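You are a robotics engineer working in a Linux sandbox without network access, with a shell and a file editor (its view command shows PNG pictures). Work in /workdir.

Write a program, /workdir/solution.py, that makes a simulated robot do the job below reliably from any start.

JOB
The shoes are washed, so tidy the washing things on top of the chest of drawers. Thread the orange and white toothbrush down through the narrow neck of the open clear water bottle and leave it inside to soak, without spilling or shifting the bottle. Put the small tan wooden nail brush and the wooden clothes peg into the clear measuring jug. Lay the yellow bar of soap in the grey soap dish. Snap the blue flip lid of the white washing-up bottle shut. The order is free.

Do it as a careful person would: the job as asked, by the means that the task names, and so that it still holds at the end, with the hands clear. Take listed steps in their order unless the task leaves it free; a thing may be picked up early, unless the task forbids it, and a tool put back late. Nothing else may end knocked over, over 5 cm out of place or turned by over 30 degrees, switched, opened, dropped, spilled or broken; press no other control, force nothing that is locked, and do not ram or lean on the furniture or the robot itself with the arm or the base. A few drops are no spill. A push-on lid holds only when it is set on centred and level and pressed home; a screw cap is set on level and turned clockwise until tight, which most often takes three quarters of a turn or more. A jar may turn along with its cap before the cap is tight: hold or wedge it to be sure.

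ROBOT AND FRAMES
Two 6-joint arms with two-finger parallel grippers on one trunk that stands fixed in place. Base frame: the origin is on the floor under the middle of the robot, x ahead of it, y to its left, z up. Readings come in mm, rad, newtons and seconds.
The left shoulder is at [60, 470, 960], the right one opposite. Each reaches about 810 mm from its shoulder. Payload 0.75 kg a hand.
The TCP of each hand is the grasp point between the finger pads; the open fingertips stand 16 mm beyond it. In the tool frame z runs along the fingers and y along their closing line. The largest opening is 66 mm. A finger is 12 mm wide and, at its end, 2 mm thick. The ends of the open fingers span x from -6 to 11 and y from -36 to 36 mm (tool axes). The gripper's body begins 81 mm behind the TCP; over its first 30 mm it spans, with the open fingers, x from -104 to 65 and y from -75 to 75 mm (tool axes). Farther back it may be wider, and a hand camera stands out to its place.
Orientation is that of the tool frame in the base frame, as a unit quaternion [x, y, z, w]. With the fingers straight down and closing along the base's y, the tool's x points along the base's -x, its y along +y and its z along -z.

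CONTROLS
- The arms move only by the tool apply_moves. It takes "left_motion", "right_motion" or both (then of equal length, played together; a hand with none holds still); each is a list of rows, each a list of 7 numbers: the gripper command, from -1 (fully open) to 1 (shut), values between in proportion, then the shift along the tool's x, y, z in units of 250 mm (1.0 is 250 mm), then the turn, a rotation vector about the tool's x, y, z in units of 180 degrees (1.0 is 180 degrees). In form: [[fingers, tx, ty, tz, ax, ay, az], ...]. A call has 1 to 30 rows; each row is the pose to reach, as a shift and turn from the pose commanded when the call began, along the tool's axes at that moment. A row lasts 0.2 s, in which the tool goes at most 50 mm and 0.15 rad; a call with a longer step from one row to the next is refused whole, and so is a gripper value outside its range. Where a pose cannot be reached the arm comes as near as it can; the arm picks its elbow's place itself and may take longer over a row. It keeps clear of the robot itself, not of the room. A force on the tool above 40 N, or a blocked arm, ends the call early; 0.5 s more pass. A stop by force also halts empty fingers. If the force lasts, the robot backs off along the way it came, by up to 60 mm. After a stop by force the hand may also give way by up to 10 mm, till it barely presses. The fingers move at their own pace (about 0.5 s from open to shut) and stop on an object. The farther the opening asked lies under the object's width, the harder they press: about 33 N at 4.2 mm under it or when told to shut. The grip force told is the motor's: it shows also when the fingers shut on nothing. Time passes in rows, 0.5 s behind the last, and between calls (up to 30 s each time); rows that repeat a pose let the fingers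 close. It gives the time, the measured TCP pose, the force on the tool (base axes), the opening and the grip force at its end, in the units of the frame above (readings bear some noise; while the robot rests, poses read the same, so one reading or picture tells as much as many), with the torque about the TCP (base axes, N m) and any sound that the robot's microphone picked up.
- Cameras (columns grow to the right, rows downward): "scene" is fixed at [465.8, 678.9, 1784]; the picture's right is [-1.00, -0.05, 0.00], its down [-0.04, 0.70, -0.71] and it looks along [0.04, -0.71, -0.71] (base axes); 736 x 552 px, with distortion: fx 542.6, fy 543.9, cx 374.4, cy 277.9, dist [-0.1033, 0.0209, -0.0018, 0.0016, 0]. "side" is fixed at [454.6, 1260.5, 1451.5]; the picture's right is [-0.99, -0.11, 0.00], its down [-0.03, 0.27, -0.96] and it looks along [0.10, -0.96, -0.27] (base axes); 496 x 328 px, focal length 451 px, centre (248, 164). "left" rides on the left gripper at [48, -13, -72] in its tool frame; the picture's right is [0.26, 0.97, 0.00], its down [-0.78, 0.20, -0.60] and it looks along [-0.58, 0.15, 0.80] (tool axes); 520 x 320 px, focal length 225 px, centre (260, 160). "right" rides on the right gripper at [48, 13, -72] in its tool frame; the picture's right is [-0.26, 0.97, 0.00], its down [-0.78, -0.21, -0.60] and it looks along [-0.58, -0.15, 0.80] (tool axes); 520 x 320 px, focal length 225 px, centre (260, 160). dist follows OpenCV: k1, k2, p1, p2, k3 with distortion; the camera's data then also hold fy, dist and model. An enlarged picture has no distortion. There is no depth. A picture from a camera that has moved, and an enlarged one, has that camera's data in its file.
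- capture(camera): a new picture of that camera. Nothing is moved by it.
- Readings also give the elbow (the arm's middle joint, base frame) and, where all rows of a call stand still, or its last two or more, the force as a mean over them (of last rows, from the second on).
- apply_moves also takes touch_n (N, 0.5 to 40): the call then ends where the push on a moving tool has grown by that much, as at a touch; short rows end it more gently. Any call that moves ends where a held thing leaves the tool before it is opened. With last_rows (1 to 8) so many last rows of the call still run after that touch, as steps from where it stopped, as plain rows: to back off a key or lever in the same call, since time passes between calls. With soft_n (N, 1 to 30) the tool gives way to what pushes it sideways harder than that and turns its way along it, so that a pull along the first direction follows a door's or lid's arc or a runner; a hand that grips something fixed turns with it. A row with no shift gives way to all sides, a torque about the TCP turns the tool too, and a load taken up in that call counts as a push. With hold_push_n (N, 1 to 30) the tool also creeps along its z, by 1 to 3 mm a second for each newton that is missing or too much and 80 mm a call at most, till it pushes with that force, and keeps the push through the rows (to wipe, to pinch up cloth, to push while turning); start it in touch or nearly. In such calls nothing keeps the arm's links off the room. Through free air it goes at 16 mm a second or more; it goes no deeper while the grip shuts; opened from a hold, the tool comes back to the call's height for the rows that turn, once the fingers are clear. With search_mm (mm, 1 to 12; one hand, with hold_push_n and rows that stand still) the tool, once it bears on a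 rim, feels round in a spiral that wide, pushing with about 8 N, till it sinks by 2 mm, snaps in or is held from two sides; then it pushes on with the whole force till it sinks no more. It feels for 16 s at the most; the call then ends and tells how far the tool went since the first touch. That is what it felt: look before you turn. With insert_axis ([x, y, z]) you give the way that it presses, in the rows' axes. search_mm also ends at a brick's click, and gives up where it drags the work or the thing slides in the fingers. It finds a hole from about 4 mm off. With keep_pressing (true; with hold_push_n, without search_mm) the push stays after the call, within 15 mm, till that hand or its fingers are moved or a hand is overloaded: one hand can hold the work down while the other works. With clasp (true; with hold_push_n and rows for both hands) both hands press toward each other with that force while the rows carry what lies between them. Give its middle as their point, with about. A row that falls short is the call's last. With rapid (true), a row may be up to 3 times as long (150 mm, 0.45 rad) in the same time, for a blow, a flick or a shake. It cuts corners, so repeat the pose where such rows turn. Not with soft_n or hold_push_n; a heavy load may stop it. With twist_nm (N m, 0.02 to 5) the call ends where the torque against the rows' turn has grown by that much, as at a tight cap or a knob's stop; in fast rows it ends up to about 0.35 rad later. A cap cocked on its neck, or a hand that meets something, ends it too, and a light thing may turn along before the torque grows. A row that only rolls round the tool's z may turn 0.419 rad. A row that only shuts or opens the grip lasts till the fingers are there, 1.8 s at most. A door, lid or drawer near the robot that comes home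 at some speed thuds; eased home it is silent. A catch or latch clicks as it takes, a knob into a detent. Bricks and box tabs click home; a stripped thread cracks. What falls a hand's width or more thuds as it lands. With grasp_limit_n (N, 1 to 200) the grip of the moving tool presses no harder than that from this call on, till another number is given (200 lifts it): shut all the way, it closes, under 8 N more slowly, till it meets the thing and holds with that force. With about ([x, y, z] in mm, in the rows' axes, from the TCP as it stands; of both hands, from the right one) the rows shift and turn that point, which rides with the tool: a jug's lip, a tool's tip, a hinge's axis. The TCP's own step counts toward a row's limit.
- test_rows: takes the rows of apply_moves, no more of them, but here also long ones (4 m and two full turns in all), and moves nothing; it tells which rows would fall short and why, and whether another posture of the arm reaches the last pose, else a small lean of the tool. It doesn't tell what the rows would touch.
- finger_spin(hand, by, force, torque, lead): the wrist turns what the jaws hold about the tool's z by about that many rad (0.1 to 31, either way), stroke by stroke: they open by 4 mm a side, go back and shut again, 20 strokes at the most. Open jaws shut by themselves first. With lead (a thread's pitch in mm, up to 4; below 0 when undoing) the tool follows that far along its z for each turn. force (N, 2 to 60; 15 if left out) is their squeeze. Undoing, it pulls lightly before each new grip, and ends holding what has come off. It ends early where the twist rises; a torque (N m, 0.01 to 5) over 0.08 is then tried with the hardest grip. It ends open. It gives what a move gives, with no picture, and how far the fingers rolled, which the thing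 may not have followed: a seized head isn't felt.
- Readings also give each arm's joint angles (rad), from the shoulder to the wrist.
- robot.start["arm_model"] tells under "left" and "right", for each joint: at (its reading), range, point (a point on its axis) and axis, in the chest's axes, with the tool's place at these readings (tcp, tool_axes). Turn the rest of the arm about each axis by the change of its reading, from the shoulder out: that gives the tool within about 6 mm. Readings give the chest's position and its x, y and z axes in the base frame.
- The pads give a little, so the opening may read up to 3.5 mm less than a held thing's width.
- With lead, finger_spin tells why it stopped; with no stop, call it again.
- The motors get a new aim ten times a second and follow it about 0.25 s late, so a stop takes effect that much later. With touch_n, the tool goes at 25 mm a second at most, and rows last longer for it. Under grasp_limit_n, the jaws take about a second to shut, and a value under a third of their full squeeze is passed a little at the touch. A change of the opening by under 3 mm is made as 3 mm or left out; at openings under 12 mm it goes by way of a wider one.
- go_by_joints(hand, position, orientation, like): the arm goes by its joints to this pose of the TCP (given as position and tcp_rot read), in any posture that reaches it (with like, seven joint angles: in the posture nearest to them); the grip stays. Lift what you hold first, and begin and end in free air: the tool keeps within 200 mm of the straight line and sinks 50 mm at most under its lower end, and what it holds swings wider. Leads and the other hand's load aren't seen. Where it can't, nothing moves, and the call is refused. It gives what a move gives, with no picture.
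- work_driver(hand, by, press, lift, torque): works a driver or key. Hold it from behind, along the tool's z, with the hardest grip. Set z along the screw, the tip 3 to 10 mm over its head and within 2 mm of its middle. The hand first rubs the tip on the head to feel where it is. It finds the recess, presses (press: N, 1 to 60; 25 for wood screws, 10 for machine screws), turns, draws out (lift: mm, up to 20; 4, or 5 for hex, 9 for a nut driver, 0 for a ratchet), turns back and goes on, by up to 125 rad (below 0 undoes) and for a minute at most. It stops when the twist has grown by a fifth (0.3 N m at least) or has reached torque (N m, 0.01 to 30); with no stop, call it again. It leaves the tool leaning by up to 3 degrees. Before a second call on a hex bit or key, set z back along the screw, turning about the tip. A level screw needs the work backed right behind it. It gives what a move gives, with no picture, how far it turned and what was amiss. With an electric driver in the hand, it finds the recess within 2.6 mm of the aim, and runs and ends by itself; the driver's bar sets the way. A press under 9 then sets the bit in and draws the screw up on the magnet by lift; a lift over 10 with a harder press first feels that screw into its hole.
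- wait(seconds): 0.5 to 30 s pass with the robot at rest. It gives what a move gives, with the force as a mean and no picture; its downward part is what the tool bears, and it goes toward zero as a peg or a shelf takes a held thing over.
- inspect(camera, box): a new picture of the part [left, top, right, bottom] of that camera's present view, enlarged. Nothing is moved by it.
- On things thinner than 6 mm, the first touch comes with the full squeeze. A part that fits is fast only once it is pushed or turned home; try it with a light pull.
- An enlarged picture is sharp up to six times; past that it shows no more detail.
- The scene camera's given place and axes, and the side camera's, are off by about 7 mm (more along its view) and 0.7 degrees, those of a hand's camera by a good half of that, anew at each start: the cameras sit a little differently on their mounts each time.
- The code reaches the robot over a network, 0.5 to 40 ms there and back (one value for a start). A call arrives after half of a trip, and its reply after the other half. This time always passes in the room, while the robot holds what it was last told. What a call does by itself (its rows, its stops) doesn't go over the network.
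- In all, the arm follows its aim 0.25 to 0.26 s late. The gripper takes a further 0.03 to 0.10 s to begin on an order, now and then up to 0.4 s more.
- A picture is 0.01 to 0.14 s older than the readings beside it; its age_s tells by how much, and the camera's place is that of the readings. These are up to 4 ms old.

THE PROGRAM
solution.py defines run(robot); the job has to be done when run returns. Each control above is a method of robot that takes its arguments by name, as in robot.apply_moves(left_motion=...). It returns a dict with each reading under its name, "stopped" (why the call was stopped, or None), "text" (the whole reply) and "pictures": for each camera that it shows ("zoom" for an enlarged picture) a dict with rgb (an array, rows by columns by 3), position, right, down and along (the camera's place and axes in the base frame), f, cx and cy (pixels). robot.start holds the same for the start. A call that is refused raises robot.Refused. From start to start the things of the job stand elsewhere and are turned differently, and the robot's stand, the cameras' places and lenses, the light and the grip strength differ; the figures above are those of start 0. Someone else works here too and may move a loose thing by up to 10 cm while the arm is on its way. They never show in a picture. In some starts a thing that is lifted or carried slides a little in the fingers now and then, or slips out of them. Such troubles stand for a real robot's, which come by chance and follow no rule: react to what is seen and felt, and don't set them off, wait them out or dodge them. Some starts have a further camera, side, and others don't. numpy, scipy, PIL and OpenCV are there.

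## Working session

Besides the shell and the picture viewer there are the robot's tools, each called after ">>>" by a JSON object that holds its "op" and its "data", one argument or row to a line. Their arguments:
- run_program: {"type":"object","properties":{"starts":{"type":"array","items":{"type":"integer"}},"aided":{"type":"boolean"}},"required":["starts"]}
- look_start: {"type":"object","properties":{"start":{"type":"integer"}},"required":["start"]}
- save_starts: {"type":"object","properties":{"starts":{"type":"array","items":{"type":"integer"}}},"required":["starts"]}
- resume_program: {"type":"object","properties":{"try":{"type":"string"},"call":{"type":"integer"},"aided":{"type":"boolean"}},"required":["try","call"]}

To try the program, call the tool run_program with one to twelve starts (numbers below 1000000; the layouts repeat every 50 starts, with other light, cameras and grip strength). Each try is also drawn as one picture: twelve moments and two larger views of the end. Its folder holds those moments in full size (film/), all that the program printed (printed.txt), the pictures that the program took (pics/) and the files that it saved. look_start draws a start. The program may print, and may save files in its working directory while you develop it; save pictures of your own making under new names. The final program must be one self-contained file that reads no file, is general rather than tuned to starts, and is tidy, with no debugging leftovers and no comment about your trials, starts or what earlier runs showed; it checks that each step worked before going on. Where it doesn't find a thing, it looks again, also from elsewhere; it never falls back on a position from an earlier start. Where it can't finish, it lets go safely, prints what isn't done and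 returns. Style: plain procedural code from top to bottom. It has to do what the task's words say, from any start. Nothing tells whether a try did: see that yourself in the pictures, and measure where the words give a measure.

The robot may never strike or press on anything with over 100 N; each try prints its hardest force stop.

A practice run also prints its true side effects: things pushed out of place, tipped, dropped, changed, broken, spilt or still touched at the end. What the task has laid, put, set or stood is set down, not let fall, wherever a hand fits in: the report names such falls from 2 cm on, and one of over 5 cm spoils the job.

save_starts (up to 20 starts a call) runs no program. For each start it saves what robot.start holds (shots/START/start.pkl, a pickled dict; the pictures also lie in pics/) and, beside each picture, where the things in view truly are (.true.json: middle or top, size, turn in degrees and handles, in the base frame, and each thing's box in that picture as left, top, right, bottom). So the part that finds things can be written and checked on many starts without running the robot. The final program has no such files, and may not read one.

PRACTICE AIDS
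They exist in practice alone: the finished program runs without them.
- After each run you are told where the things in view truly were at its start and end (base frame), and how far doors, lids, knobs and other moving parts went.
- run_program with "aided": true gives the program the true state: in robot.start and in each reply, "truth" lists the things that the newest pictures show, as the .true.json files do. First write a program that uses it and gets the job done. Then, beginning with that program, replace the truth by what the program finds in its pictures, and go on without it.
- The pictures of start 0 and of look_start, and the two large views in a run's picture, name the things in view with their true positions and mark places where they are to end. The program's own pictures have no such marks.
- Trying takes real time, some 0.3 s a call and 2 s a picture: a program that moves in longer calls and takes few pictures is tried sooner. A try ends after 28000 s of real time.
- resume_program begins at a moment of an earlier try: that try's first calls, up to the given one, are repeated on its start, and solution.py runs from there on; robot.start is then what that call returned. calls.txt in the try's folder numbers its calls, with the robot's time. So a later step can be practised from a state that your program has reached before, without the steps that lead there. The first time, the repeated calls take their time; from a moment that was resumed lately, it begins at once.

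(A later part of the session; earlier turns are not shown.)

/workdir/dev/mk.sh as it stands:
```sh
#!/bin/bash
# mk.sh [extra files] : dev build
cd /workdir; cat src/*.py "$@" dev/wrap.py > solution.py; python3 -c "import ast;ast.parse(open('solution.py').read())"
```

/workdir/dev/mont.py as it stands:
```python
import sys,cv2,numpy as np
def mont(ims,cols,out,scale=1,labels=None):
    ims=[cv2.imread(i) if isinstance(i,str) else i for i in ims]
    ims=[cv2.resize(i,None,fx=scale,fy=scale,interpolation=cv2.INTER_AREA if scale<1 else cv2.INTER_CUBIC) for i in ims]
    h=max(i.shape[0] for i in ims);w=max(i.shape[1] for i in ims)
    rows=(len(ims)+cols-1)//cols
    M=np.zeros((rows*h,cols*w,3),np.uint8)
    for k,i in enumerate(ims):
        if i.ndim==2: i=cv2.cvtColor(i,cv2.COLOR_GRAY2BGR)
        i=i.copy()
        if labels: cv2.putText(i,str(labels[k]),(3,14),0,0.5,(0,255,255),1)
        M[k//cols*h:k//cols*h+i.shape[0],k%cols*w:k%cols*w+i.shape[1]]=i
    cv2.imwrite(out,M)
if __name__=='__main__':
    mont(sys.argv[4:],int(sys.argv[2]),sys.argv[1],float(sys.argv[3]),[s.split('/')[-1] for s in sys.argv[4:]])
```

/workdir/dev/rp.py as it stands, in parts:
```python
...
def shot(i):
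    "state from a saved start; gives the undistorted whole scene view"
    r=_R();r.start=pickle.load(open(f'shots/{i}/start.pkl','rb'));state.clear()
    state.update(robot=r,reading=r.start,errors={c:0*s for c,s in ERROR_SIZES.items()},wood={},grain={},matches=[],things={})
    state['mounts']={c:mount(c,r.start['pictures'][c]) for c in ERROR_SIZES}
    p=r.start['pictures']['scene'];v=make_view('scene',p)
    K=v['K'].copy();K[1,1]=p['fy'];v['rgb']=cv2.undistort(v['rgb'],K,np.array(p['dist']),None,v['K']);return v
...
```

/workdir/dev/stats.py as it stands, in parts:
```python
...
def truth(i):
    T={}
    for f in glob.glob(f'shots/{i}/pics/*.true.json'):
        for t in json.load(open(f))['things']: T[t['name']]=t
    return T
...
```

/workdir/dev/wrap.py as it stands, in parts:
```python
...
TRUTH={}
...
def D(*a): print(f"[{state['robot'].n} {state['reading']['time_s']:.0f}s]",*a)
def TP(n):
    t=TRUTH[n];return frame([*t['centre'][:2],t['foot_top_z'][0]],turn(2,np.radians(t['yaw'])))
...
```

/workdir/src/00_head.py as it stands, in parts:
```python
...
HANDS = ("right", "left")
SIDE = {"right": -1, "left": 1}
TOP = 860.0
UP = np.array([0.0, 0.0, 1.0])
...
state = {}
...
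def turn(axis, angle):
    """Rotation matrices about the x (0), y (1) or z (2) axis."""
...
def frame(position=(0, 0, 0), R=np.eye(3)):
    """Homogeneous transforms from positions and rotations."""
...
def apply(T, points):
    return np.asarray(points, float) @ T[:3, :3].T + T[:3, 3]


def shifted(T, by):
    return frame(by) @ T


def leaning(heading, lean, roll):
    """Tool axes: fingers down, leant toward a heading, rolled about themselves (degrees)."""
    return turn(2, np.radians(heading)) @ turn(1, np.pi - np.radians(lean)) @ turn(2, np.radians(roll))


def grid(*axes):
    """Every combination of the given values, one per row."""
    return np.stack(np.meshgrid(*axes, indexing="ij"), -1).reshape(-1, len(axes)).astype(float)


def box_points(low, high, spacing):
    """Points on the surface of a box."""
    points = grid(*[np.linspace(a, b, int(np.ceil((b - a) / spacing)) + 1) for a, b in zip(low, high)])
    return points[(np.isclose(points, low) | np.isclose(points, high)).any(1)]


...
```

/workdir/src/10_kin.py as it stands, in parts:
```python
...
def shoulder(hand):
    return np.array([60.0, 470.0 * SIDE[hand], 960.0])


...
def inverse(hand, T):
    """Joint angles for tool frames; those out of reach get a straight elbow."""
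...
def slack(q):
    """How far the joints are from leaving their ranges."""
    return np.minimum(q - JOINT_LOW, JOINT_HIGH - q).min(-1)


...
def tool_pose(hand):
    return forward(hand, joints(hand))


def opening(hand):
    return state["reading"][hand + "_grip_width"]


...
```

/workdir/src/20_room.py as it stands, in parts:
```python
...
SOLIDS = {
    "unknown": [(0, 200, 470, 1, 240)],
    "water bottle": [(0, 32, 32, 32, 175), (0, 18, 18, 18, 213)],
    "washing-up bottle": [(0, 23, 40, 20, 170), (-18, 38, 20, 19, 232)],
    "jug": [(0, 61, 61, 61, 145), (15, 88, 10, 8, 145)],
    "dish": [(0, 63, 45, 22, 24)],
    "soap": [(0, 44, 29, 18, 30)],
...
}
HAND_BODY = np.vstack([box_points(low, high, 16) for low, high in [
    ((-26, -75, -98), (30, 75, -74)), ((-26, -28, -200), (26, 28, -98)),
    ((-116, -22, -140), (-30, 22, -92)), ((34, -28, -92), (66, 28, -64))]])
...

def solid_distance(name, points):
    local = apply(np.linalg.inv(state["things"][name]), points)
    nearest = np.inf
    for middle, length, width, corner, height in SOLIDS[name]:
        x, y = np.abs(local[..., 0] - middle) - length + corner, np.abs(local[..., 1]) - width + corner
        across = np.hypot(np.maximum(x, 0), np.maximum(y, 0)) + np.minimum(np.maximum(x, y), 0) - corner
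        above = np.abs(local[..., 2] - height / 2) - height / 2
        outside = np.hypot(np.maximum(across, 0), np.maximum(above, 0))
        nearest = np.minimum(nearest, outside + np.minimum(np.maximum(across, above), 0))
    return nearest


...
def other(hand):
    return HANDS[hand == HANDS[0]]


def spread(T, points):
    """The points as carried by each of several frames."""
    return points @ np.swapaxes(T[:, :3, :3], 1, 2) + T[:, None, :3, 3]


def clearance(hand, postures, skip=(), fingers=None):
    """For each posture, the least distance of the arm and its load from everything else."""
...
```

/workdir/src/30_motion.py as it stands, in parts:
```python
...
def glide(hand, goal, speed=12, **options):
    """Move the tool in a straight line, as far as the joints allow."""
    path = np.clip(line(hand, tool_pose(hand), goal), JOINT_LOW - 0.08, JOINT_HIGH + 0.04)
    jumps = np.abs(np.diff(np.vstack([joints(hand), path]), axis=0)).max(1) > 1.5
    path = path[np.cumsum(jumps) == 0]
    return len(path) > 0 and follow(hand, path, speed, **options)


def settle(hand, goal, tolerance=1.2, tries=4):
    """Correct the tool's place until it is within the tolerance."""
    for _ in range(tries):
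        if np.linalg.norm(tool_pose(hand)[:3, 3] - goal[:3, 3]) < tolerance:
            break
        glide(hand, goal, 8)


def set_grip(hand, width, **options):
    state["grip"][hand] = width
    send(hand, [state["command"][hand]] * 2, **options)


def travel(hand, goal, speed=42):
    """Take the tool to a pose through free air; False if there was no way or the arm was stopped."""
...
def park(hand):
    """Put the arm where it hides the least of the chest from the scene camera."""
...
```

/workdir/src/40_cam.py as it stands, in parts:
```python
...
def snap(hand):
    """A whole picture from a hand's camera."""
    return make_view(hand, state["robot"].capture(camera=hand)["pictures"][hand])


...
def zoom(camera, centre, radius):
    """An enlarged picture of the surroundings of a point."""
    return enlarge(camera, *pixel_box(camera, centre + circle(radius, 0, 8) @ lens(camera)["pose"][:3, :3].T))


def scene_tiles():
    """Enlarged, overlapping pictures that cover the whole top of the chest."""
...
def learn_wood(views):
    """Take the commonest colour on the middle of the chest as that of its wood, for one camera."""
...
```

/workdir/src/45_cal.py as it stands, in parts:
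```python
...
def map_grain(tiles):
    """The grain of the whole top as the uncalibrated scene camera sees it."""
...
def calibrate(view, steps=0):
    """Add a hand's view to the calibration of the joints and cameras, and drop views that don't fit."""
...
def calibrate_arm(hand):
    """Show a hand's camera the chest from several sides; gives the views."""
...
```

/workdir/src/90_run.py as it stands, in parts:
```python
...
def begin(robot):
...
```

View /workdir/v/b.png

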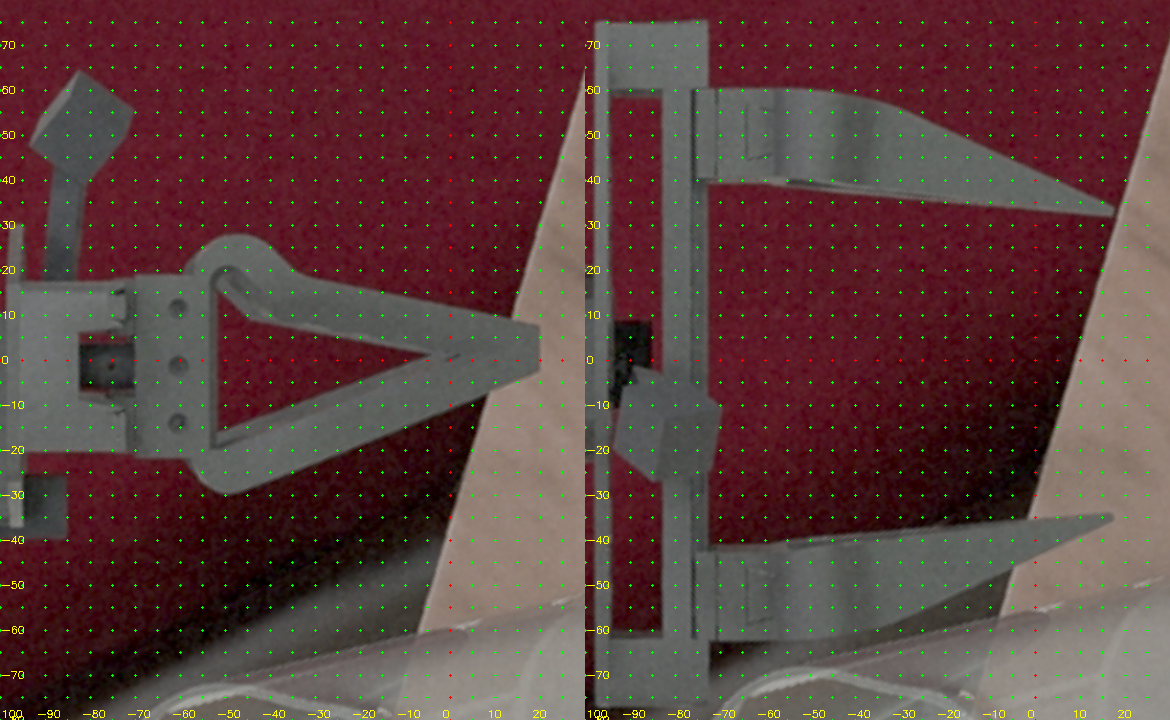

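```bash
cd /workdir && cat dev/stats.py && python3 - <<'E'
s=open('src/20_room.py').read()
a=s.index('HAND_BODY =');b=s.index('def solid_distance')
s=s[:a]+'''HAND_BODY = np.vstack([box_points(low, high, 19) for low, high in [
    ((-24, -75, -98), (17, 75, -73)), ((-40, -24, -135), (30, 24, -88)), ((-30, -28, -190), (26, 28, -152)),
    ((-118, -25, -130), (-62, 25, -93)), ((36, -27, -91), (65, 27, -72))]])
FOREARM_BODY = np.vstack([box_points((-38, -32, -140), (28, 32, 18), 33), box_points((-16, -16, -300), (16, 16, -140), 33)])


def finger_points(width):
    """Points on both fingers, in the tool frame."""
    z = np.array([16, 8, 0, -11, -22, -35, -48, -60])
    low, high = np.interp(z, (-60, -48, 16), (-22, -29, -2.5)), np.interp(z, (-60, -48, -33, 16), (19, 27, 19, 7.5))
    faces = np.interp(z, (-60, 16), (7, 0)), np.interp(z, (-35, 16), (27, 2))
    return np.vstack([np.stack([x, side * (width / 2 + face), z], 1) for side in (-1, 1)
                      for x in (low, (low + high) / 2, high) for face in faces])


'''+s[b:]
s=s.replace('''"jug": [(0, 61, 61, 61, 145), (15, 88, 10, 8, 145)],''','''"jug": [(0, 61, 61, 61, 145), (14, 87, 12, 8, 145)],''')
s=s.replace('"dish": [(0, 63, 45, 22, 24)]','"dish": [(0, 63, 45, 27, 24)]')
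open('src/20_room.py','w').write(s)
open('src/60_plan.py','w').write('''# ---------------------------------------------------------------- choosing grips

# Per thing: width, height of the grip, least height of the fingertips, places of the grip along it.
GRIPS = {
    "soap": (57, 15, 5, (0,)),
    "nail brush": (36, 24, 13, (-32, 32)),
    "peg": (12, 5, 0, (-26, 26)),
    "toothbrush": (14, 5, 0, (-76, -62)),
}


def jaw_gap(name):
    return min(GRIPS[name][0] + 18, 66)


def body_points(name):
    _, length, width, _, height = SOLIDS[name][0]
    return box_points((-length, -width, 0), (length, width, height), 20)


def holds(name):
    """Tool frames, in the frame of a lying thing, that grip it across; and how awkward each is."""
    width, height, tips, places = GRIPS[name]
    along, pitch, tilt, flip = grid(places, range(-50, 51, 10), (-14, -7, 0, 7, 14), (0, np.pi)).T
    R = turn(0, np.radians(tilt)) @ turn(1, np.pi - np.radians(pitch)) @ turn(2, flip)
    corner = 5 * np.abs(R[:, 2, 0]) + (width / 2 + 1) * np.abs(R[:, 2, 1])
    depth = np.minimum((height - tips - corner) / -R[:, 2, 2], 12)
    pinch = np.c_[np.full_like(depth, 2.5), 0 * depth, 16 - depth]
    frames = frame(np.c_[along, 0 * along, np.full_like(along, height)], R) @ frame(-pinch)
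    possible = spread(frames, HAND_BODY)[..., 2].min(1) > 9
    return frames[possible], ((tilt / 3.5) ** 2 + (pitch / 25) ** 2 + np.abs(np.abs(along) + places[0]) / 4)[possible]


def reach_cost(hand, poses):
    """How close to its limits the arm comes at each pose; infinite beyond them."""
    q = inverse(hand, poses)
    strain = 20 * np.maximum(0.2 - slack(q), 0) + 12 * np.maximum(0.6 - q[..., 4], 0)
    return np.where(slack(q) > 0.02, strain, np.inf)


def room_cost(hand, poses, skip, fingers):
    """How close to other things the arm comes at each pose; infinite where it would touch."""
    room = clearance(hand, inverse(hand, poses), skip, fingers)
    return np.where(room > 4, (np.maximum(30 - room, 0) / 6) ** 2, np.inf)


def column_cost(hand, poses, heights, skip, fingers):
    """The cost of coming straight down to each pose through the given heights."""
    columns = np.array([shifted(poses, height * UP) for height in heights])
    cost = reach_cost(hand, columns).max(0)
    cost[np.abs(np.diff(inverse(hand, columns), axis=0)).max((0, 2)) > 1.2] = np.inf
    reached = np.isfinite(cost)
    if reached.any():
        cost[reached] += np.max([room_cost(hand, level[reached], skip, fingers) for level in columns], axis=0)
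    return cost


def lying_cost(hand, name, poses):
    return column_cost(hand, poses, (0, 45), (name, "top"), finger_points(jaw_gap(name)))


def in_dish(hand, name, hold):
    """The best tool pose for laying a held thing in the dish, and its cost."""
    yaw, pitch, tilt = grid((0, np.pi), (-0.14, 0, 0.14), (-0.12, 0, 0.12)).T
    lift = 6 + 32 * np.abs(pitch) + 20 * np.abs(tilt)
    poses = state["things"]["dish"] @ frame(lift[:, None] * UP, turn(2, yaw) @ turn(1, pitch) @ turn(0, tilt)) @ hold
    cost = column_cost(hand, poses, (0, 40), (name, "dish", "top"), finger_points(66)) + 3 * (lift - 6)
    return poses[cost.argmin()], cost.min()


def bearing(hand, name):
    x, y, _ = state["things"][name][:3, 3] - shoulder(hand)
    return np.degrees(np.arctan2(y, x))


def in_jug(hand, name, hold):
    """The tool pose that takes a held thing deepest into the jug without a touch, and its cost."""
    lean, roll, beyond = grid(range(0, 76, 5), (-25, 0, 25, 155, 180, 205), range(-30, 41, 7)).T
    poses = frame(np.c_[beyond, 0 * beyond, 0 * beyond], leaning(0, lean, roll))
    load = apply(np.linalg.inv(hold), body_points(name))
    fingers = np.vstack([load, finger_points(GRIPS[name][0] + 10)])
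    points = spread(poses, np.vstack([fingers, HAND_BODY]))
    radius = np.hypot(points[..., 0], points[..., 1])
    lowest = np.interp(radius, (41, 51, 52, 78, 79, 107, 108), (5, 140, 152, 152, 144, 144, 15))
    poses[:, 2, 3] = (lowest - points[..., 2]).max(1)
    fall = poses[:, 2, 3] + points[:, :len(load), 2].min(1) + 1000 * (radius[:, :len(load)].max(1) > 51)
    best = np.arange(0, len(fall), 11) + fall.reshape(-1, 11).argmin(1)
    headings = turn(2, np.radians(bearing(hand, "jug") + np.arange(-60, 61, 15)))
    poses = (frame(state["things"]["jug"][:3, 3], headings)[:, None] @ poses[best]).reshape(-1, 4, 4)
    cost = np.tile((fall[best] / 10) ** 2, len(headings))
    tried = np.argsort(cost + reach_cost(hand, shifted(poses, 110 * UP)))[:30]
    cost = cost[tried] + column_cost(hand, poses[tried], (0, 55, 110), (name, "jug", "top"), fingers)
    return poses[tried[cost.argmin()]], cost.min()


def in_bottle(hand, name, hold):
    """The best tool pose for letting go of the toothbrush in the bottle's neck, and its cost."""
    upright = frame(state["things"]["water bottle"][:3, 3], turn(2, np.radians(np.arange(0, 360, 6))) @ turn(1, np.pi / 2))
    poses = upright @ frame((0, 0, -5)) @ hold
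    poses[:, 2, 3] = TOP + 230
    cost = column_cost(hand, poses, range(0, 181, 30), (name, "water bottle"), finger_points(30))
    return poses[cost.argmin()], cost.min()


def best_hold(name, ending):
    """The hand and hold that best serve both taking a thing and delivering it, and their cost."""
    frames, awkward = holds(name)
    options = [(cost, hand, index) for hand in HANDS
               for index, cost in enumerate(awkward + lying_cost(hand, name, state["things"][name] @ frames))]
    best = np.inf, None, None
    for cost, hand, index in sorted(options):
        if cost < best[0]:
            total = cost + ending(hand, name, frames[index])[1]
            best = min(best, (total, hand, frames[index]), key=lambda option: option[0])
    return best


''')
E
cat > dev/lay.py <<'E'
from rp import *
NAMES={'water bottle':'water bottle','jug':'measuring jug','dish':'soap dish','soap':'bar of soap','nail brush':'nail brush','peg':'clothes peg','toothbrush':'toothbrush','cap':'lid'}
def true_things(t):
    T={}
    for a,b in NAMES.items():
        if b in t: T[a]=frame([*t[b]['centre'][:2],t[b]['foot_top_z'][0]],turn(2,np.radians(t[b]['yaw'])))
    if 'jug' in T: T['jug']=T['jug']@frame([-14,0,0])
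    if 'washing up bottle flip lid' in t: pv=np.array(t['washing up bottle flip lid']['pivot']);T['washing-up bottle']=frame([pv[0]+20,pv[1],TOP])
    return T
def setq(h,G):
    state['reading']=dict(state['reading']);state['reading'][h+'_position']=G[:3,3];state['reading'][h+'_tcp_rot']=Rotation.from_matrix(G[:3,:3]).as_quat()
def layout(i):
    shot(i);state['things']=true_things(truth(i));state['wall']=state['things']['washing-up bottle'][0,3]+100;state['load']=dict.fromkeys(HANDS,np.zeros((0,3)))
    c=state['things']['cap'][1,3] if 'cap' in state['things'] else state['things']['washing-up bottle'][1,3]+250
    state['top']=np.array([[state['wall']-415,c-348],[state['wall']-5,c+348]])
    for h in HANDS: setq(h,frame(shoulder(h)+turn(2,np.radians(SIDE[h]*40))@[230,0,60],leaning(SIDE[h]*40,0,0)))
if __name__=='__main__':
  for i in range(int(sys.argv[1]),int(sys.argv[2])):
    layout(i);t=time.time();s='%2d '%i
    for n,e in (('soap',in_dish),('nail brush',in_jug),('peg',in_jug),('toothbrush',in_bottle)):
        if n not in state['things']: s+='| missing ';continue
        c,h,G=best_hold(n,e)
        if h is None: s+='| %s NONE            '%n[:3];continue
        s+='| %s %s %3.0f p%3.0f t%3.0f'%(n[:3],h[0],c,np.degrees(np.arcsin(G[0,2])),np.degrees(np.arcsin(G[2,1])))
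        if e is in_jug: P=e(h,n,G)[0];s+=' f%3.0f'%(apply(P@np.linalg.inv(G),body_points(n))[:,2].min()-TOP-3)
    print(s,'%.0fs'%(time.time()-t),flush=True)
E
(python3 dev/lay.py 0 25 > /tmp/a.txt &  python3 dev/lay.py 25 50 > /tmp/b.txt; wait); cat /tmp/a.txt /tmp/b.txt
```

```text
import json,pickle,numpy as np,glob
def truth(i):
    T={}
    for f in glob.glob(f'shots/{i}/pics/*.true.json'):
        for t in json.load(open(f))['things']: T[t['name']]=t
    return T
if __name__=='__main__':
  for i in range(60):
    s=pickle.load(open(f'shots/{i}/start.pkl','rb'));T=truth(i)
    p=s['pictures']['scene']
    o=f"{i:2d} cam{p['position'].round().astype(int).tolist()} f{p['f']:.0f} {'S' if 'side' in s['pictures'] else '-'} z{T['toothbrush']['foot_top_z'][0]:.0f} "
    for n,a in [('toothbrush','tb'),('water bottle','wb'),('clothes peg','pg'),('measuring jug','jg'),('nail brush','nb'),('bar of soap','so'),('soap dish','di')]:
        t=T.get(n)
        o+=f"{a}({t['centre'][0]:.0f},{t['centre'][1]:.0f},{t['yaw']:.0f}) " if t else a+'? '
    t=T.get('washing up bottle flip lid')
    if t: o+=f"L{[int(x) for x in t['pivot']]} {np.degrees(np.arctan2(t['axis'][0],-t['axis'][1])):.0f} {t['now']:.0f}"
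    print(o)
 0 | soa r   1 p-20 t  0| nai NONE            | peg l  74 p 10 t  7 f 78| too NONE             3s
 1 | soa r   0 p  0 t  0| nai l  24 p 30 t  7 f 40| peg l  23 p-40 t -0 f 40| too NONE             10s
 2 | soa r   0 p  0 t  0| nai l  36 p 20 t  0 f 55| peg l  58 p-30 t  0 f 72| too r  13 p 10 t  7 16s
 3 | soa r   3 p  0 t  0| nai l  24 p 30 t  0 f 43| peg l  36 p 50 t  0 f 50| too r  12 p  0 t  0 11s
 4 | soa r   0 p  0 t  0| nai l  22 p-30 t  0 f 43| peg l  17 p 50 t  0 f 28| too r   0 p  0 t  0 9s
 5 | soa r   1 p-20 t  0| nai l  29 p-30 t  0 f 49| peg l  46 p-40 t  0 f 62| too r   0 p-10 t  0 8s
 6 | soa r   0 p  0 t  0| nai l  34 p 30 t  0 f 49| peg l  55 p 40 t  0 f 62| too NONE             10s
 7 | soa r   0 p  0 t  0| nai l  30 p-20 t  7 f 43| peg l  16 p 50 t  0 f 28| too r   9 p  0 t -7 7s
 8 | soa r  28 p-40 t -7| nai l  20 p-40 t  0 f 39| peg l  16 p-50 t -0 f 28| too r   1 p-20 t  0 14s
 9 | soa r   0 p 10 t  0| nai l  36 p 20 t  7 f 53| peg l  58 p-30 t  0 f 72| too r   3 p 20 t  0 14s
10 | soa r   3 p 20 t  0| nai l  45 p 20 t  7 f 60| peg l  69 p 30 t  0 f 78| too r  12 p  0 t  0 9s
11 | soa r   0 p  0 t  0| nai l  59 p-10 t -0 f 73| peg l  69 p 30 t  0 f 78| too r   3 p 20 t  0 13s
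12 | soa r   0 p  0 t  0| nai l  32 p-30 t -7 f 46| peg l  49 p 30 t  0 f 64| too r   0 p-10 t  0 11s
13 | soa r   0 p  0 t  0| nai l  28 p-20 t  0 f 50| peg l  42 p-30 t  0 f 58| too l   7 p 10 t  0 12s
14 | soa r   5 p-20 t -7| nai l  30 p 20 t  0 f 50| peg l  45 p-40 t  0 f 62| too l  11 p  0 t  7 14s
15 | soa r   5 p 10 t -7| nai l  44 p-20 t -7 f 60| peg l  60 p 30 t  0 f 72| too NONE             12s
16 | soa r   0 p  0 t  0| nai l  44 p-20 t -7 f 60| peg l  58 p 30 t  0 f 72| too r   0 p  0 t  0 10s
17 | soa r   2 p 20 t  0| nai l  30 p-30 t  0 f 49| peg l  47 p-40 t  0 f 62| too r  12 p 20 t -7 13s
18 | soa r   0 p  0 t  0| nai l  26 p-30 t  0 f 45| peg l  37 p 40 t  0 f 56| too r   1 p  0 t  0 12s
19 | soa r   1 p-20 t  0| nai l  21 p-30 t  0 f 41| peg l  19 p 20 t  0 f 35| too l   0 p-10 t  0 9s
20 | soa r   0 p 10 t  0| nai l  25 p 30 t  0 f 43| peg l  34 p-30 t -0 f 49| too l   1 p  0 t  0 11s
21 | soa r   1 p 30 t  0| nai l  47 p-20 t  0 f 64| peg l  68 p 30 t  0 f 78| too NONE             11s
22 | soa r   3 p-20 t  0| nai l  53 p-30 t-14 f 52| peg l  60 p 30 t  0 f 72| too r   0 p  0 t  0 9s
23 | soa r   0 p  0 t  0| nai l  44 p 20 t  7 f 60| peg l  78 p 20 t  0 f 84| too r   2 p-10 t  0 12s
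24 | soa r   0 p  0 t  0| nai l  40 p 20 t 14 f 45| peg l  40 p-40 t  0 f 56| too r   0 p  0 t  0 8s
25 | soa r   0 p  0 t  0| nai l  44 p 20 t  7 f 60| peg l  58 p 30 t  0 f 72| too r   3 p-40 t -0 11s
26 | soa r   0 p  0 t  0| nai l  49 p-20 t -7 f 60| peg l  81 p-30 t  0 f 78| too r  16 p 20 t  0 6s
27 | soa r   6 p 30 t  0| nai l  22 p-40 t  7 f 32| peg l  15 p 20 t  0 f 34| too l   1 p-20 t  0 7s
28 | soa r   0 p  0 t  0| nai l  35 p-20 t  0 f 55| peg l  72 p-10 t -7 f 78| too r   9 p-40 t -0 12s
29 | soa r   0 p  0 t  0| nai l  22 p 40 t  0 f 39| peg l  16 p 50 t  0 f 28| too l   1 p-20 t  0 13s
30 | soa r   5 p-10 t -0| nai l  47 p-20 t  7 f 60| peg l  59 p-30 t  0 f 72| too r   3 p-40 t -0 14s
31 | soa r   1 p-20 t  0| nai l  39 p 30 t  0 f 56| peg l  60 p 30 t  0 f 72| too r   9 p-40 t -7 11s
32 | soa r   0 p  0 t  0| nai l  20 p-40 t  0 f 39| peg l  15 p 50 t  0 f 20| too r   1 p-20 t -0 13s
33 | soa r   0 p  0 t  0| nai l  27 p 30 t  0 f 45| peg l  38 p 40 t  0 f 56| too l   4 p-20 t -0 14s
34 | soa r   7 p 30 t  0| nai l  17 p 40 t  0 f 35| peg l  16 p 20 t  0 f 34| too l   2 p  0 t  0 8s
35 | soa r  13 p-20 t  7| nai l  24 p-30 t -7 f 38| peg l  14 p 20 t  0 f 34| too r  34 p-40 t-14 7s
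36 | soa r   2 p-30 t  0| nai l  28 p 30 t  0 f 49| peg l  45 p-40 t  0 f 62| too r  12 p-30 t -7 16s
37 | soa r   2 p 30 t  0| nai l  35 p 20 t  0 f 55| peg l  61 p-20 t  0 f 75| too NONE             13s
38 | soa r   0 p 10 t  0| nai l  29 p-20 t  0 f 50| peg l  45 p 40 t  0 f 62| too r   2 p-20 t -0 12s
39 | soa r   3 p 30 t  0| nai l  37 p-30 t  0 f 56| peg l  58 p-30 t  0 f 72| too r   0 p  0 t  0 15s
40 | soa r   0 p  0 t  0| nai l  44 p-20 t -7 f 60| peg l  61 p-30 t  0 f 72| too NONE             13s
41 | soa r   4 p  0 t  0| nai l  45 p 20 t  7 f 60| peg l  92 p  0 t 14 f 83| too r  39 p 20 t-14 11s
42 | soa r   0 p  0 t  0| nai l  53 p 10 t  0 f 68| peg l  79 p 20 t -7 f 81| too r  21 p-30 t-14 8s
43 | soa r   1 p-30 t  0| nai l  59 p-10 t -0 f 72| peg l  76 p-20 t  0 f 81| too r   1 p-30 t  0 10s
44 | soa r   0 p  0 t  0| nai l  41 p 20 t  0 f 55| peg l  58 p 30 t  0 f 72| too NONE             17s
45 | soa r   0 p  0 t  0| nai l  26 p 30 t  0 f 45| peg l  37 p 40 t  0 f 56| too r   3 p 20 t  0 12s
46 | soa r   0 p  0 t  0| nai l  45 p 20 t -7 f 60| peg l  68 p 30 t  0 f 78| too r   4 p 10 t  0 14s
47 | soa r   3 p 20 t  0| nai l  21 p-40 t  0 f 39| peg l  19 p-30 t -0 f 34| too r   0 p  0 t  0 12s
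48 | soa r   1 p 30 t  0| nai l  35 p 20 t  0 f 55| peg l  64 p-30 t -7 f 71| too l   8 p-20 t -7 13s
49 | soa r   5 p-30 t  0| nai l  44 p 20 t  7 f 60| peg l  60 p 30 t  0 f 72| too l   0 p  0 t  0 16s
```

```bash
cd /workdir && cat > dev/t5.py <<'E'
NAMES={'water bottle':'water bottle','jug':'measuring jug','dish':'soap dish','soap':'bar of soap','nail brush':'nail brush','peg':'clothes peg','toothbrush':'toothbrush','cap':'lid'}
def know():
    T=state['things'];T.pop('unknown',0)
    for a,b in NAMES.items():
        if b in TRUTH and a not in state.setdefault('gone',[]): T[a]=TP(b)
    T['jug']=T['jug']@frame([-14,0,0]);pv=np.array(TRUTH['washing up bottle flip lid']['pivot']);T['washing-up bottle']=frame([pv[0]+20,pv[1],TOP]);state['wall']=pv[0]+120
def tr(n):
    t=TRUTH[NAMES[n]];return t['centre'],t['yaw'],t['tilt'],t['foot_top_z']
def pick(name,ending):
    know();c,h,G=best_hold(name,ending)
    if h is None: D(name,'no plan');return None,None
    park(other(h));state['grip'][h]=jaw_gap(name);P=state['things'][name]@G
    D(name,h,c,travel(h,shifted(P,45*UP)));calibrate(snap(h));know();P=state['things'][name]@G
    glide(h,shifted(P,25*UP));settle(h,shifted(P,25*UP));glide(h,P,8);settle(h,P);D('miss',tool_pose(h)[:3,3]-P[:3,3])
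    set_grip(h,0);D('width',opening(h),state['reading'][h+'_grip_force']);zoom('scene',P[:3,3],60);snap(h)
    know();G=np.linalg.inv(state['things'][name])@tool_pose(h)
    state['load'][h]=apply(np.linalg.inv(G),body_points(name));del state['things'][name];state['gone'].append(name)
    glide(h,shifted(P,50*UP),20);snap(h);D('lift',opening(h),tr(name))
    return h,G
def run(robot):
    begin(robot)
    for h in HANDS: park(h)
    tiles=scene_tiles();learn_wood(tiles);map_grain(tiles)
    for h in HANDS: calibrate_arm(h)
    D(np.array([m['misfit'] for m in state['matches']]))
    know();h='right';pv=state['things']['washing-up bottle'][:3,3]+[-20,0,207];hd=bearing(h,'washing-up bottle')
    def tip(x,z,lean): return frame(pv+[x,0,z],leaning(0,lean,90))@frame([-2.5,0,-16])
    state['grip'][h]=0;D(travel(h,tip(-65,-2,80)))
    for x,z,l in((-32,-2,80),(-30,15,75),(-20,28,68),(-5,33,60),(12,30,55),(24,20,50),(24,10,50),(24,3,50),(24,-4,50),(24,-11,50)):
        glide(h,tip(x,z,l),8);zoom('scene',pv,70);D(x,z,apply(tool_pose(h),[2.5,0,16])-pv,TRUTH['washing up bottle flip lid']['now'],TRUTH['washing up bottle flip lid']['pivot'],state['reading'][h+'_wrist_force'])
    glide(h,tip(20,50,50));zoom('scene',pv,70);D(TRUTH['washing up bottle flip lid']['now'])
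    for name,ending,up in(('soap',in_dish,40),('nail brush',in_jug,110),('peg',in_jug,110)):
        h,G=pick(name,ending)
        if h is None: continue
        P,c=ending(h,name,G);D(travel(h,shifted(P,up*UP),30));glide(h,P,15);settle(h,P);zoom('scene',P[:3,3],120);D('before',tr(name))
        set_grip(h,min(66,GRIPS[name][0]+10));state['load'][h]=np.zeros((0,3));zoom('scene',P[:3,3],120);D('after',tr(name));glide(h,shifted(P,up*UP),25)
    name='toothbrush';h,G=pick(name,in_bottle)
    if h:
        P,c=in_bottle(h,name,G);M=state['things']['water bottle'][:3,3]+213*UP
        P=shifted(P,P[:3,:3]@G[:3,:3].T@[0,0,-4]);L=95-G[0,3];top=shifted(P,(L-17)*UP)
        D(travel(h,shifted(top,15*UP),30))
        for z in(6,-2,-10,-25,-60,-110,17-L):
            glide(h,shifted(top,z*UP),6)
            if z>0: settle(h,shifted(top,z*UP),.7)
            zoom('scene',M,60 if z>-30 else 110);D(z,apply(tool_pose(h)@np.linalg.inv(G),[95,0,9])-M,tr(name),tr('water bottle'))
        set_grip(h,30);state['load'][h]=np.zeros((0,3));zoom('scene',M-80*UP,130);D(tr(name));glide(h,shifted(P,50*UP))
    for h in HANDS: park(h)
E
dev/mk.sh dev/t5.py
```

```text
(no output)
```

>>> {"op": "run_program", "data": {
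  "starts": [11,4,19],
  "aided": true
}}

```text
start 11: the program ran to its end; ended at 291 s after 161 calls; force stops 0; side effects: water bottle was pushed out of place; picture: runs/009_start11/film.png
truly, at the start (base frame, mm): toothbrush middle [524.0, 33.0, 868.0], turned 70.0 degrees; water bottle middle [639.0, -181.0, 966.0], turned -81.0 degrees; clothes peg middle [420.0, 249.0, 865.0], turned -77.0 degrees; measuring jug middle [682.0, 97.0, 932.0], turned -79.0 degrees; nail brush middle [355.0, 8.0, 877.0], turned 122.0 degrees; washing up bottle flip lid middle [600.0, -300.0, 1074.0], turned to 150.0 degrees (shut 0.0, open 150.0); bar of soap middle [462.0, -183.0, 875.0], turned -56.0 degrees; soap dish middle [437.0, -321.0, 872.0], turned 103.0 degrees; washing up bottle middle [640.0, -300.0, 963.0], turned 90.0 degrees; light switch rocker middle [736.0, -480.0, 1243.0], turned to 7.0 degrees (shut -7.0, open 7.0)
truly, at the end (base frame, mm): toothbrush middle [661.0, -85.0, 877.0], turned 45.0 degrees; water bottle middle [689.0, -157.0, 964.0], turned -79.0 degrees; clothes peg middle [654.0, 133.0, 900.0], turned -29.0 degrees; measuring jug middle [682.0, 97.0, 932.0], turned -79.0 degrees; nail brush middle [411.0, -55.0, 877.0], turned 122.0 degrees; washing up bottle flip lid middle [621.0, -300.0, 1087.0], turned to 75.8 degrees (shut 0.0, open 150.0); bar of soap middle [445.0, -318.0, 884.0], turned 103.0 degrees; soap dish middle [437.0, -321.0, 872.0], turned 103.0 degrees
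truly, parts that move: washing up bottle flip lid turns from 0 (shut) to 150 (open) degrees: 150 at the start, 75.8 to 150 on the way, 75.8 at the end; light switch rocker turns from -7 (shut) to 7 (open) degrees: 7 at the start, 7 to 7 on the way, 7 at the end; top chest drawer slides from 0 (shut) to 313 (open) mm: 0 at the start, 0 to 0 on the way, 0 at the end; second chest drawer slides from 0 (shut) to 313 (open) mm: 0 at the start, 0 to 0 on the way, 0 at the end
1.0, 0, [860.0, 1073.0])
[146 265s] -2 [ 1.1  1.2 -2.3] ([645.0, -175.0, 1171.0], 92.0, 90, [1076.0, 1266.0]) ([639.0, -181.0, 966.0], -81.0, 0, [860.0, 1073.0])
[148 266s] -10 [ 3.2  2.2 -7.6] ([646.0, -175.0, 1166.0], 70.0, 91, [1071.0, 1261.0]) ([639.0, -181.0, 966.0], -81.0, 0, [860.0, 1073.0])
[150 268s] -25 [ 3.3  1.9 -9.7] ([644.0, -176.0, 1164.0], 58.0, 92, [1069.0, 1259.0]) ([639.0, -181.0, 966.0], -81.0, 0, [859.0, 1072.0])
[152 272s] -60 [  5.2  -0.5 -13.4] ([641.0, -180.0, 1161.0], 53.0, 95, [1065.0, 1256.0]) ([639.0, -181.0, 964.0], -81.0, 0, [857.0, 1071.0])
[154 276s] -110 [  1.5  13.7 -73.3] ([683.0, -159.0, 1119.0], 16.0, 104, [1044.0, 1194.0]) ([690.0, -162.0, 963.0], -80.0, 30, [852.0, 1074.0])
[156 280s] -156.56752412971508 [  1.6  21.9 -93.1] ([677.0, -153.0, 1111.0], 19.0, 109, [1044.0, 1178.0]) ([689.0, -158.0, 963.0], -80.0, 31, [852.0, 1075.0])
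   # 157 apply_moves {'heard': 'thud'}
[158 281s] ([661.0, -85.0, 877.0], 45.0, 7, [859.0, 896.0])
real 566s cpu 36s

start 4: the program ran to its end; ended at 292 s after 167 calls; force stops 2, the hardest at 40 N; side effects: toothbrush on the floor; picture: runs/009_start4/film.png
truly, at the start (base frame, mm): toothbrush middle [496.0, -66.0, 868.0], turned 42.0 degrees; water bottle middle [609.0, -194.0, 966.0], turned -49.0 degrees; clothes peg middle [464.0, 259.0, 865.0], turned -3.0 degrees; measuring jug middle [592.0, 194.0, 932.0], turned 85.0 degrees; nail brush middle [416.0, 116.0, 877.0], turned 101.0 degrees; washing up bottle flip lid middle [600.0, -300.0, 1074.0], turned to 150.0 degrees (shut 0.0, open 150.0); bar of soap middle [343.0, -132.0, 875.0], turned -83.0 degrees; soap dish middle [469.0, -289.0, 872.0], turned 170.0 degrees; washing up bottle middle [640.0, -300.0, 963.0], turned 90.0 degrees; light switch rocker middle [736.0, -480.0, 1243.0], turned to 7.0 degrees (shut -7.0, open 7.0)
truly, at the end (base frame, mm): toothbrush middle [650.0, -878.0, 7.0], turned -93.0 degrees; water bottle middle [611.0, -195.0, 966.0], turned -49.0 degrees; clothes peg middle [614.0, 163.0, 951.0], turned 133.0 degrees; measuring jug middle [579.0, 207.0, 932.0], turned 81.0 degrees; nail brush middle [577.0, 193.0, 901.0], turned -40.0 degrees; washing up bottle flip lid middle [614.0, -300.0, 1085.0], turned to 101.9 degrees (shut 0.0, open 150.0); bar of soap middle [466.0, -280.0, 884.0], turned 169.0 degrees; soap dish middle [470.0, -283.0, 872.0], turned 169.0 degrees
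truly, parts that move: washing up bottle flip lid turns from 0 (shut) to 150 (open) degrees: 150 at the start, 95.6 to 150 on the way, 101.9 at the end; light switch rocker turns from -7 (shut) to 7 (open) degrees: 7 at the start, 7 to 7 on the way, 7 at the end; top chest drawer slides from 0 (shut) to 313 (open) mm: 0 at the start, 0 to 0 on the way, 0 at the end; second chest drawer slides from 0 (shut) to 313 (open) mm: 0 at the start, 0 to 0 on the way, 0 at the end
dest at 40 N'}
[159 275s] -110 [14.8 -7.8 -7.7] ([601.0, -193.0, 1164.0], 38.0, 92, [1068.0, 1259.0]) ([610.0, -194.0, 965.0], -49.0, 0, [859.0, 1072.0])
   # 160 apply_moves {'stops so far': '2, the hardest at 40 N'}
The right arm stopped early: stopped in row 21 (right hand): the force on the tool passed its limit at 40 N (the readings are from after the stop); the commanded pose is now the measured one
   # 161 go_by_joints {'stops so far': '2, the hardest at 40 N'}
[162 280s] -152.07393912225854 [ 16.8  -4.8 -33.6] ([597.0, -195.0, 1163.0], 38.0, 93, [1068.0, 1259.0]) ([611.0, -195.0, 965.0], -49.0, 0, [859.0, 1072.0])
   # 163 apply_moves {'stops so far': '2, the hardest at 40 N'}
[164 281s] ([629.0, -280.0, 1104.0], 95.0, 11, [1078.0, 1130.0])
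   # 165 apply_moves {'heard': 'thud, thud, thud', 'stops so far': '2, the hardest at 40 N'}
   # 166 apply_moves {'stops so far': '2, the hardest at 40 N'}
   # 167 apply_moves {'stops so far': '2, the hardest at 40 N'}
real 533s cpu 32s

start 19: the program ran to its end; ended at 267 s after 156 calls; force stops 0; side effects: none; picture: runs/009_start19/film.png
truly, at the start (base frame, mm): toothbrush middle [355.0, 66.0, 868.0], turned -81.0 degrees; water bottle middle [618.0, 81.0, 966.0], turned -154.0 degrees; clothes peg middle [380.0, 378.0, 865.0], turned -22.0 degrees; measuring jug middle [614.0, 251.0, 932.0], turned 11.0 degrees; nail brush middle [357.0, 236.0, 877.0], turned -26.0 degrees; washing up bottle flip lid middle [600.0, -200.0, 1074.0], turned to 150.0 degrees (shut 0.0, open 150.0); bar of soap middle [459.0, -69.0, 875.0], turned -64.0 degrees; soap dish middle [495.0, -214.0, 872.0], turned 110.0 degrees
truly, at the end (base frame, mm): toothbrush middle [616.0, 82.0, 959.0], turned 129.0 degrees; water bottle middle [618.0, 81.0, 966.0], turned -154.0 degrees; clothes peg middle [611.0, 245.0, 903.0], turned 175.0 degrees; measuring jug middle [615.0, 251.0, 932.0], turned 11.0 degrees; nail brush middle [601.0, 249.0, 881.0], turned -20.0 degrees; washing up bottle flip lid middle [618.0, -200.0, 1087.0], turned to 84.6 degrees (shut 0.0, open 150.0); bar of soap middle [496.0, -219.0, 884.0], turned 111.0 degrees; soap dish middle [494.0, -214.0, 872.0], turned 110.0 degrees
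truly, parts that move: washing up bottle flip lid turns from 0 (shut) to 150 (open) degrees: 150 at the start, 84.6 to 150 on the way, 84.6 at the end; light switch rocker turns from -7 (shut) to 7 (open) degrees: 7 at the start, 7 to 7 on the way, 7 at the end; top chest drawer slides from 0 (shut) to 313 (open) mm: 0 at the start, 0 to 0 on the way, 0 at the end; second chest drawer slides from 0 (shut) to 313 (open) mm: 0 at the start, 0 to 0 on the way, 0 at the end
 [1080.0, 1270.0]) ([618.0, 81.0, 966.0], -154.0, 0, [860.0, 1073.0])
[141 243s] -2 [ 0.4  0.  -2. ] ([619.0, 80.0, 1167.0], -14.0, 90, [1072.0, 1262.0]) ([618.0, 81.0, 966.0], -154.0, 0, [860.0, 1073.0])
[143 245s] -10 [  0.8   0.5 -11. ] ([618.0, 80.0, 1158.0], 122.0, 90, [1063.0, 1253.0]) ([618.0, 81.0, 966.0], -154.0, 0, [860.0, 1073.0])
[145 247s] -25 [  0.2   0.3 -27.3] ([618.0, 79.0, 1142.0], 112.0, 89, [1047.0, 1237.0]) ([618.0, 81.0, 966.0], -154.0, 0, [860.0, 1073.0])
[147 249s] -60 [  0.4   0.9 -59.5] ([618.0, 81.0, 1110.0], 104.0, 90, [1015.0, 1205.0]) ([618.0, 81.0, 966.0], -154.0, 0, [860.0, 1073.0])
[149 252s] -110 [   0.     0.4 -109.4] ([618.0, 81.0, 1060.0], 130.0, 90, [965.0, 1155.0]) ([618.0, 81.0, 966.0], -154.0, 0, [860.0, 1073.0])
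[151 255s] -149.809547723616 [  -0.     0.9 -149. ] ([618.0, 82.0, 1020.0], 111.0, 90, [925.0, 1115.0]) ([618.0, 81.0, 966.0], -154.0, 0, [860.0, 1073.0])
[153 257s] ([616.0, 82.0, 959.0], 129.0, 88, [864.0, 1054.0])
real 505s cpu 31s
```

```bash
cd /workdir; for s in 11 4; do cat runs/009_start$s/printed.txt | sed 's/\.0\([],) ]\)/\1/g' | cut -c1-170 | head -48; done; head -16 runs/009_start19/printed.txt| sed 's/\.0\([],) ]\)/\1/g'
```

```text
[40 82s] [1.8 1.3 1.6 1.3 0.7 1.4 1.6 1.8 1.  1.3 1.  2. ]
[42 100s] True
[44 102s] -32 -2 [-31.7  -1.3  -2.4] 150 [620, -300, 1067] [-13.5, -6.2, -0.6]
[46 105s] -30 15 [-29.4  -1.1  11.6] 125.9 [620, -300, 1067] [2.7, 3.7, -8.3]
[48 108s] -20 28 [-26.7  -1.2  17.7] 113.5 [620, -300, 1067] [0.2, 0.7, -7.1]
[49 108s] -5 33 [-26.7  -1.2  17.7] 113.5 [620, -300, 1067] [0.2, 0.7, -7.1]
[50 108s] 12 30 [-26.7  -1.2  17.7] 113.5 [620, -300, 1067] [0.2, 0.7, -7.1]
[51 108s] 24 20 [-26.7  -1.2  17.7] 113.5 [620, -300, 1067] [0.2, 0.7, -7.1]
[52 108s] 24 10 [-26.7  -1.2  17.7] 113.5 [620, -300, 1067] [0.2, 0.7, -7.1]
[53 108s] 24 3 [-26.7  -1.2  17.7] 113.5 [620, -300, 1067] [0.2, 0.7, -7.1]
[54 108s] 24 -4 [-26.7  -1.2  17.7] 113.5 [620, -300, 1067] [0.2, 0.7, -7.1]
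[56 110s] 24 -11 [-19.8  -0.5  12.2] 100.9 [620, -300, 1067] [-12.2, -4.7, 0.3]
[57 110s] 100.8
[60 122s] soap right 0 True
[68 130s] miss [ 0.7 -0.3 -0.1]
[69 131s] width 53.2 31.9
[73 132s] lift 53.2 ([466, -180, 920], -56, 1, [905, 936])
[75 141s] True
[81 148s] before ([457, -315, 891], 103, 1, [875, 906])
[83 149s] after ([446, -317, 884], 103, 0, [869, 899])
[87 165s] nail brush left 59.4104849380446 True
[90 171s] miss [0.  0.4 0.4]
[91 172s] width 0 26.1
[95 174s] lift 0 ([411, -55, 877], 122, 0, [860, 894])
[97 182s] True
[99 185s] before ([411, -55, 877], 122, 0, [860, 894])
[101 186s] after ([411, -55, 877], 122, 0, [860, 894])
[104 204s] peg left 69.03617050835517 True
[109 210s] miss [-0.8 -0.4  0. ]
[110 211s] width 11.2 33.3
[114 213s] lift 11.2 ([421, 248, 914], -77, 0, [908, 919])
[115 219s] True
[120 225s] before ([667, 126, 973], 151, 85, [937, 1009])
[122 226s] after ([654, 133, 900], -29, 109, [864, 935])
[126 242s] toothbrush right 3.2570427203861922 True
[132 248s] miss [ 0.6 -0.7 -0.4]
[133 250s] width 13.2 32.9
[137 251s] lift 13.2 ([524, 35, 921], 72, 9, [911, 932])
[138 257s] True
[144 263s] 6 [-0.4  1.6  3.2] ([644, -175, 1177], 103, 90, [1082, 1272]) ([639, -181, 966], -81, 0, [860, 1073])
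[146 265s] -2 [ 1.1  1.2 -2.3] ([645, -175, 1171], 92, 90, [1076, 1266]) ([639, -181, 966], -81, 0, [860, 1073])
[148 266s] -10 [ 3.2  2.2 -7.6] ([646, -175, 1166], 70, 91, [1071, 1261]) ([639, -181, 966], -81, 0, [860, 1073])
[150 268s] -25 [ 3.3  1.9 -9.7] ([644, -176, 1164], 58, 92, [1069, 1259]) ([639, -181, 966], -81, 0, [859, 1072])
[152 272s] -60 [  5.2  -0.5 -13.4] ([641, -180, 1161], 53, 95, [1065, 1256]) ([639, -181, 964], -81, 0, [857, 1071])
[154 276s] -110 [  1.5  13.7 -73.3] ([683, -159, 1119], 16, 104, [1044, 1194]) ([690, -162, 963], -80, 30, [852, 1074])
[156 280s] -156.56752412971508 [  1.6  21.9 -93.1] ([677, -153, 1111], 19, 109, [1044, 1178]) ([689, -158, 963], -80, 31, [852, 1075])
   # 157 apply_moves {'heard': 'thud'}
[158 281s] ([661, -85, 877], 45, 7, [859, 896])
[40 81s] [1.2 1.1 0.7 0.9 0.4 1.  1.  0.6 0.6 0.7 0.8 0.7]
[42 99s] True
[44 101s] -32 -2 [-33.3  -1.2  -4. ] 150 [620, -300, 1067] [-12.7, -5.1, -0.5]
[46 105s] -30 15 [-29.5  -1.4  12. ] 139.7 [620, -300, 1067] [2.5, 2.3, -8.8]
[48 107s] -20 28 [-28.1  -1.   14.6] 134 [620, -300, 1067] [0.1, 2.7, -8.8]
[50 110s] -5 33 [-24.    0.2  15.5] 126 [620, -300, 1067] [-13, -5.1, -3.2]
[51 110s] 12 30 [-24.    0.2  15.5] 126 [620, -300, 1067] [-13, -5.1, -3.2]
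[52 110s] 24 20 [-24.    0.2  15.5] 126 [620, -300, 1067] [-13, -5.1, -3.2]
[53 110s] 24 10 [-24.    0.2  15.5] 126 [620, -300, 1067] [-13, -5.1, -3.2]
[54 110s] 24 3 [-24.    0.2  15.5] 126 [620, -300, 1067] [-13, -5.1, -3.2]
[55 110s] 24 -4 [-24.    0.2  15.5] 126 [620, -300, 1067] [-13, -5.1, -3.2]
[56 110s] 24 -11 [-24.    0.2  15.5] 126 [620, -300, 1067] [-13, -5.1, -3.2]
[57 110s] 126.0
[61 123s] soap right 0 True
[66 128s] miss [-0.1 -0.6 -0.7]
[67 130s] width 53.1 31.3
[71 131s] lift 53.1 ([344, -133, 922], -83, 1, [907, 938])
[73 143s] True
[79 148s] before ([466, -283, 884], 170, 1, [869, 900])
[81 149s] after ([466, -280, 884], 169, 0, [869, 899])
[85 169s] nail brush left 22.31717802401014 True
[91 175s] miss [-0.1  0.1 -0.9]
[92 176s] width 35 30.9
[96 178s] lift 35 ([416, 114, 925], 101, 0, [908, 942])
[97 184s] True
[102 190s] before ([586, 186, 952], -29, 65, [902, 1002])
[104 191s] after ([583, 187, 909], -30, 71, [858, 959])
[106 199s] peg left 17.432381158295414 True
[113 207s] miss [ 0.7 -1.9  1.3]
[114 208s] width 11.2 30.7
[118 211s] lift 11.2 ([465, 262, 913], -3, 0, [907, 918])
[120 219s] True
[126 228s] before ([613, 163, 949], 129, 87, [912, 985])
[128 229s] after ([614, 163, 951], 133, 86, [915, 987])
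[131 243s] toothbrush right 0 True
[135 248s] miss [-0.1 -0.   0.5]
[136 250s] width 13.2 30.9
[140 251s] lift 13.2 ([496, -66, 916], 41, 14, [906, 927])
[142 259s] True
[148 264s] 6 [-0.8 -1.2  2.8] ([608, -186, 1174], -123, 90, [1079, 1269]) ([609, -194, 966], -49, 0, [860, 1073])
[150 265s] -2 [ 0.   0.9 -2.3] ([609, -185, 1168], -116, 90, [1073, 1263]) ([609, -194, 966], -49, 0, [860, 1073])
[152 267s] -10 [-0.3 -0.  -4.9] ([608, -186, 1165], -91, 90, [1070, 1260]) ([609, -194, 966], -49, 0, [860, 1073])
[154 268s] -25 [ 1.5 -0.5 -7.1] ([605, -187, 1163], 3, 91, [1068, 1258]) ([609, -194, 965], -49, 0, [859, 1072])
[156 271s] -60 [  9.1  -4.6 -13.2] ([604, -189, 1158], 32, 91, [1062, 1253]) ([610, -194, 962], -49, 0, [856, 1069])
   # 157 apply_moves {'stops so far': '1, the hardest at 40 N'}
The right arm stopped early: stopped in row 12 (right hand): the force on the tool passed its limit at 40 N (the readings are from after the stop); the commanded pose is 
   # 158 go_by_joints {'stops so far': '1, the hardest at 40 N'}
[159 275s] -110 [14.8 -7.8 -7.7] ([601, -193, 1164], 38, 92, [1068, 1259]) ([610, -194, 965], -49, 0, [859, 1072])
[38 80s] [1.7 1.  1.2 1.2 1.4 0.9 0.9 0.6 0.8 1.3 1.4]
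[40 97s] True
[42 98s] -32 -2 [-32.2  -0.5  -1.8] 150 [620, -200, 1067] [-14.9, -10, -0.7]
[44 102s] -30 15 [-30.2  -0.2  12. ] 143.2 [620, -200, 1067] [-1.7, 0.3, -9.7]
[46 104s] -20 28 [-27.5   0.3  16.4] 132.6 [620, -200, 1067] [-2.8, 0, -9.2]
[47 104s] -5 33 [-27.5   0.3  16.4] 132.5 [620, -200, 1067] [-2.8, 0, -9.2]
[49 106s] 12 30 [-22.8   1.3  16.3] 123.5 [620, -200, 1067] [-14.5, -10.8, -3.3]
[50 106s] 24 20 [-22.8   1.3  16.3] 123.5 [620, -200, 1067] [-14.5, -10.8, -3.3]
[51 106s] 24 10 [-22.8   1.3  16.3] 123.5 [620, -200, 1067] [-14.5, -10.8, -3.3]
[52 106s] 24 3 [-22.8   1.3  16.3] 123.4 [620, -200, 1067] [-14.5, -10.8, -3.3]
[53 106s] 24 -4 [-22.8   1.3  16.3] 123.4 [620, -200, 1067] [-14.5, -10.8, -3.3]
[54 106s] 24 -11 [-22.8   1.3  16.3] 123.4 [620, -200, 1067] [-14.5, -10.8, -3.3]
[55 106s] 123.3
[59 120s] soap right 0.6501544194233106 True
[68 129s] miss [-0.1  0.3  2.1]
[69 130s] width 54 21.2
```

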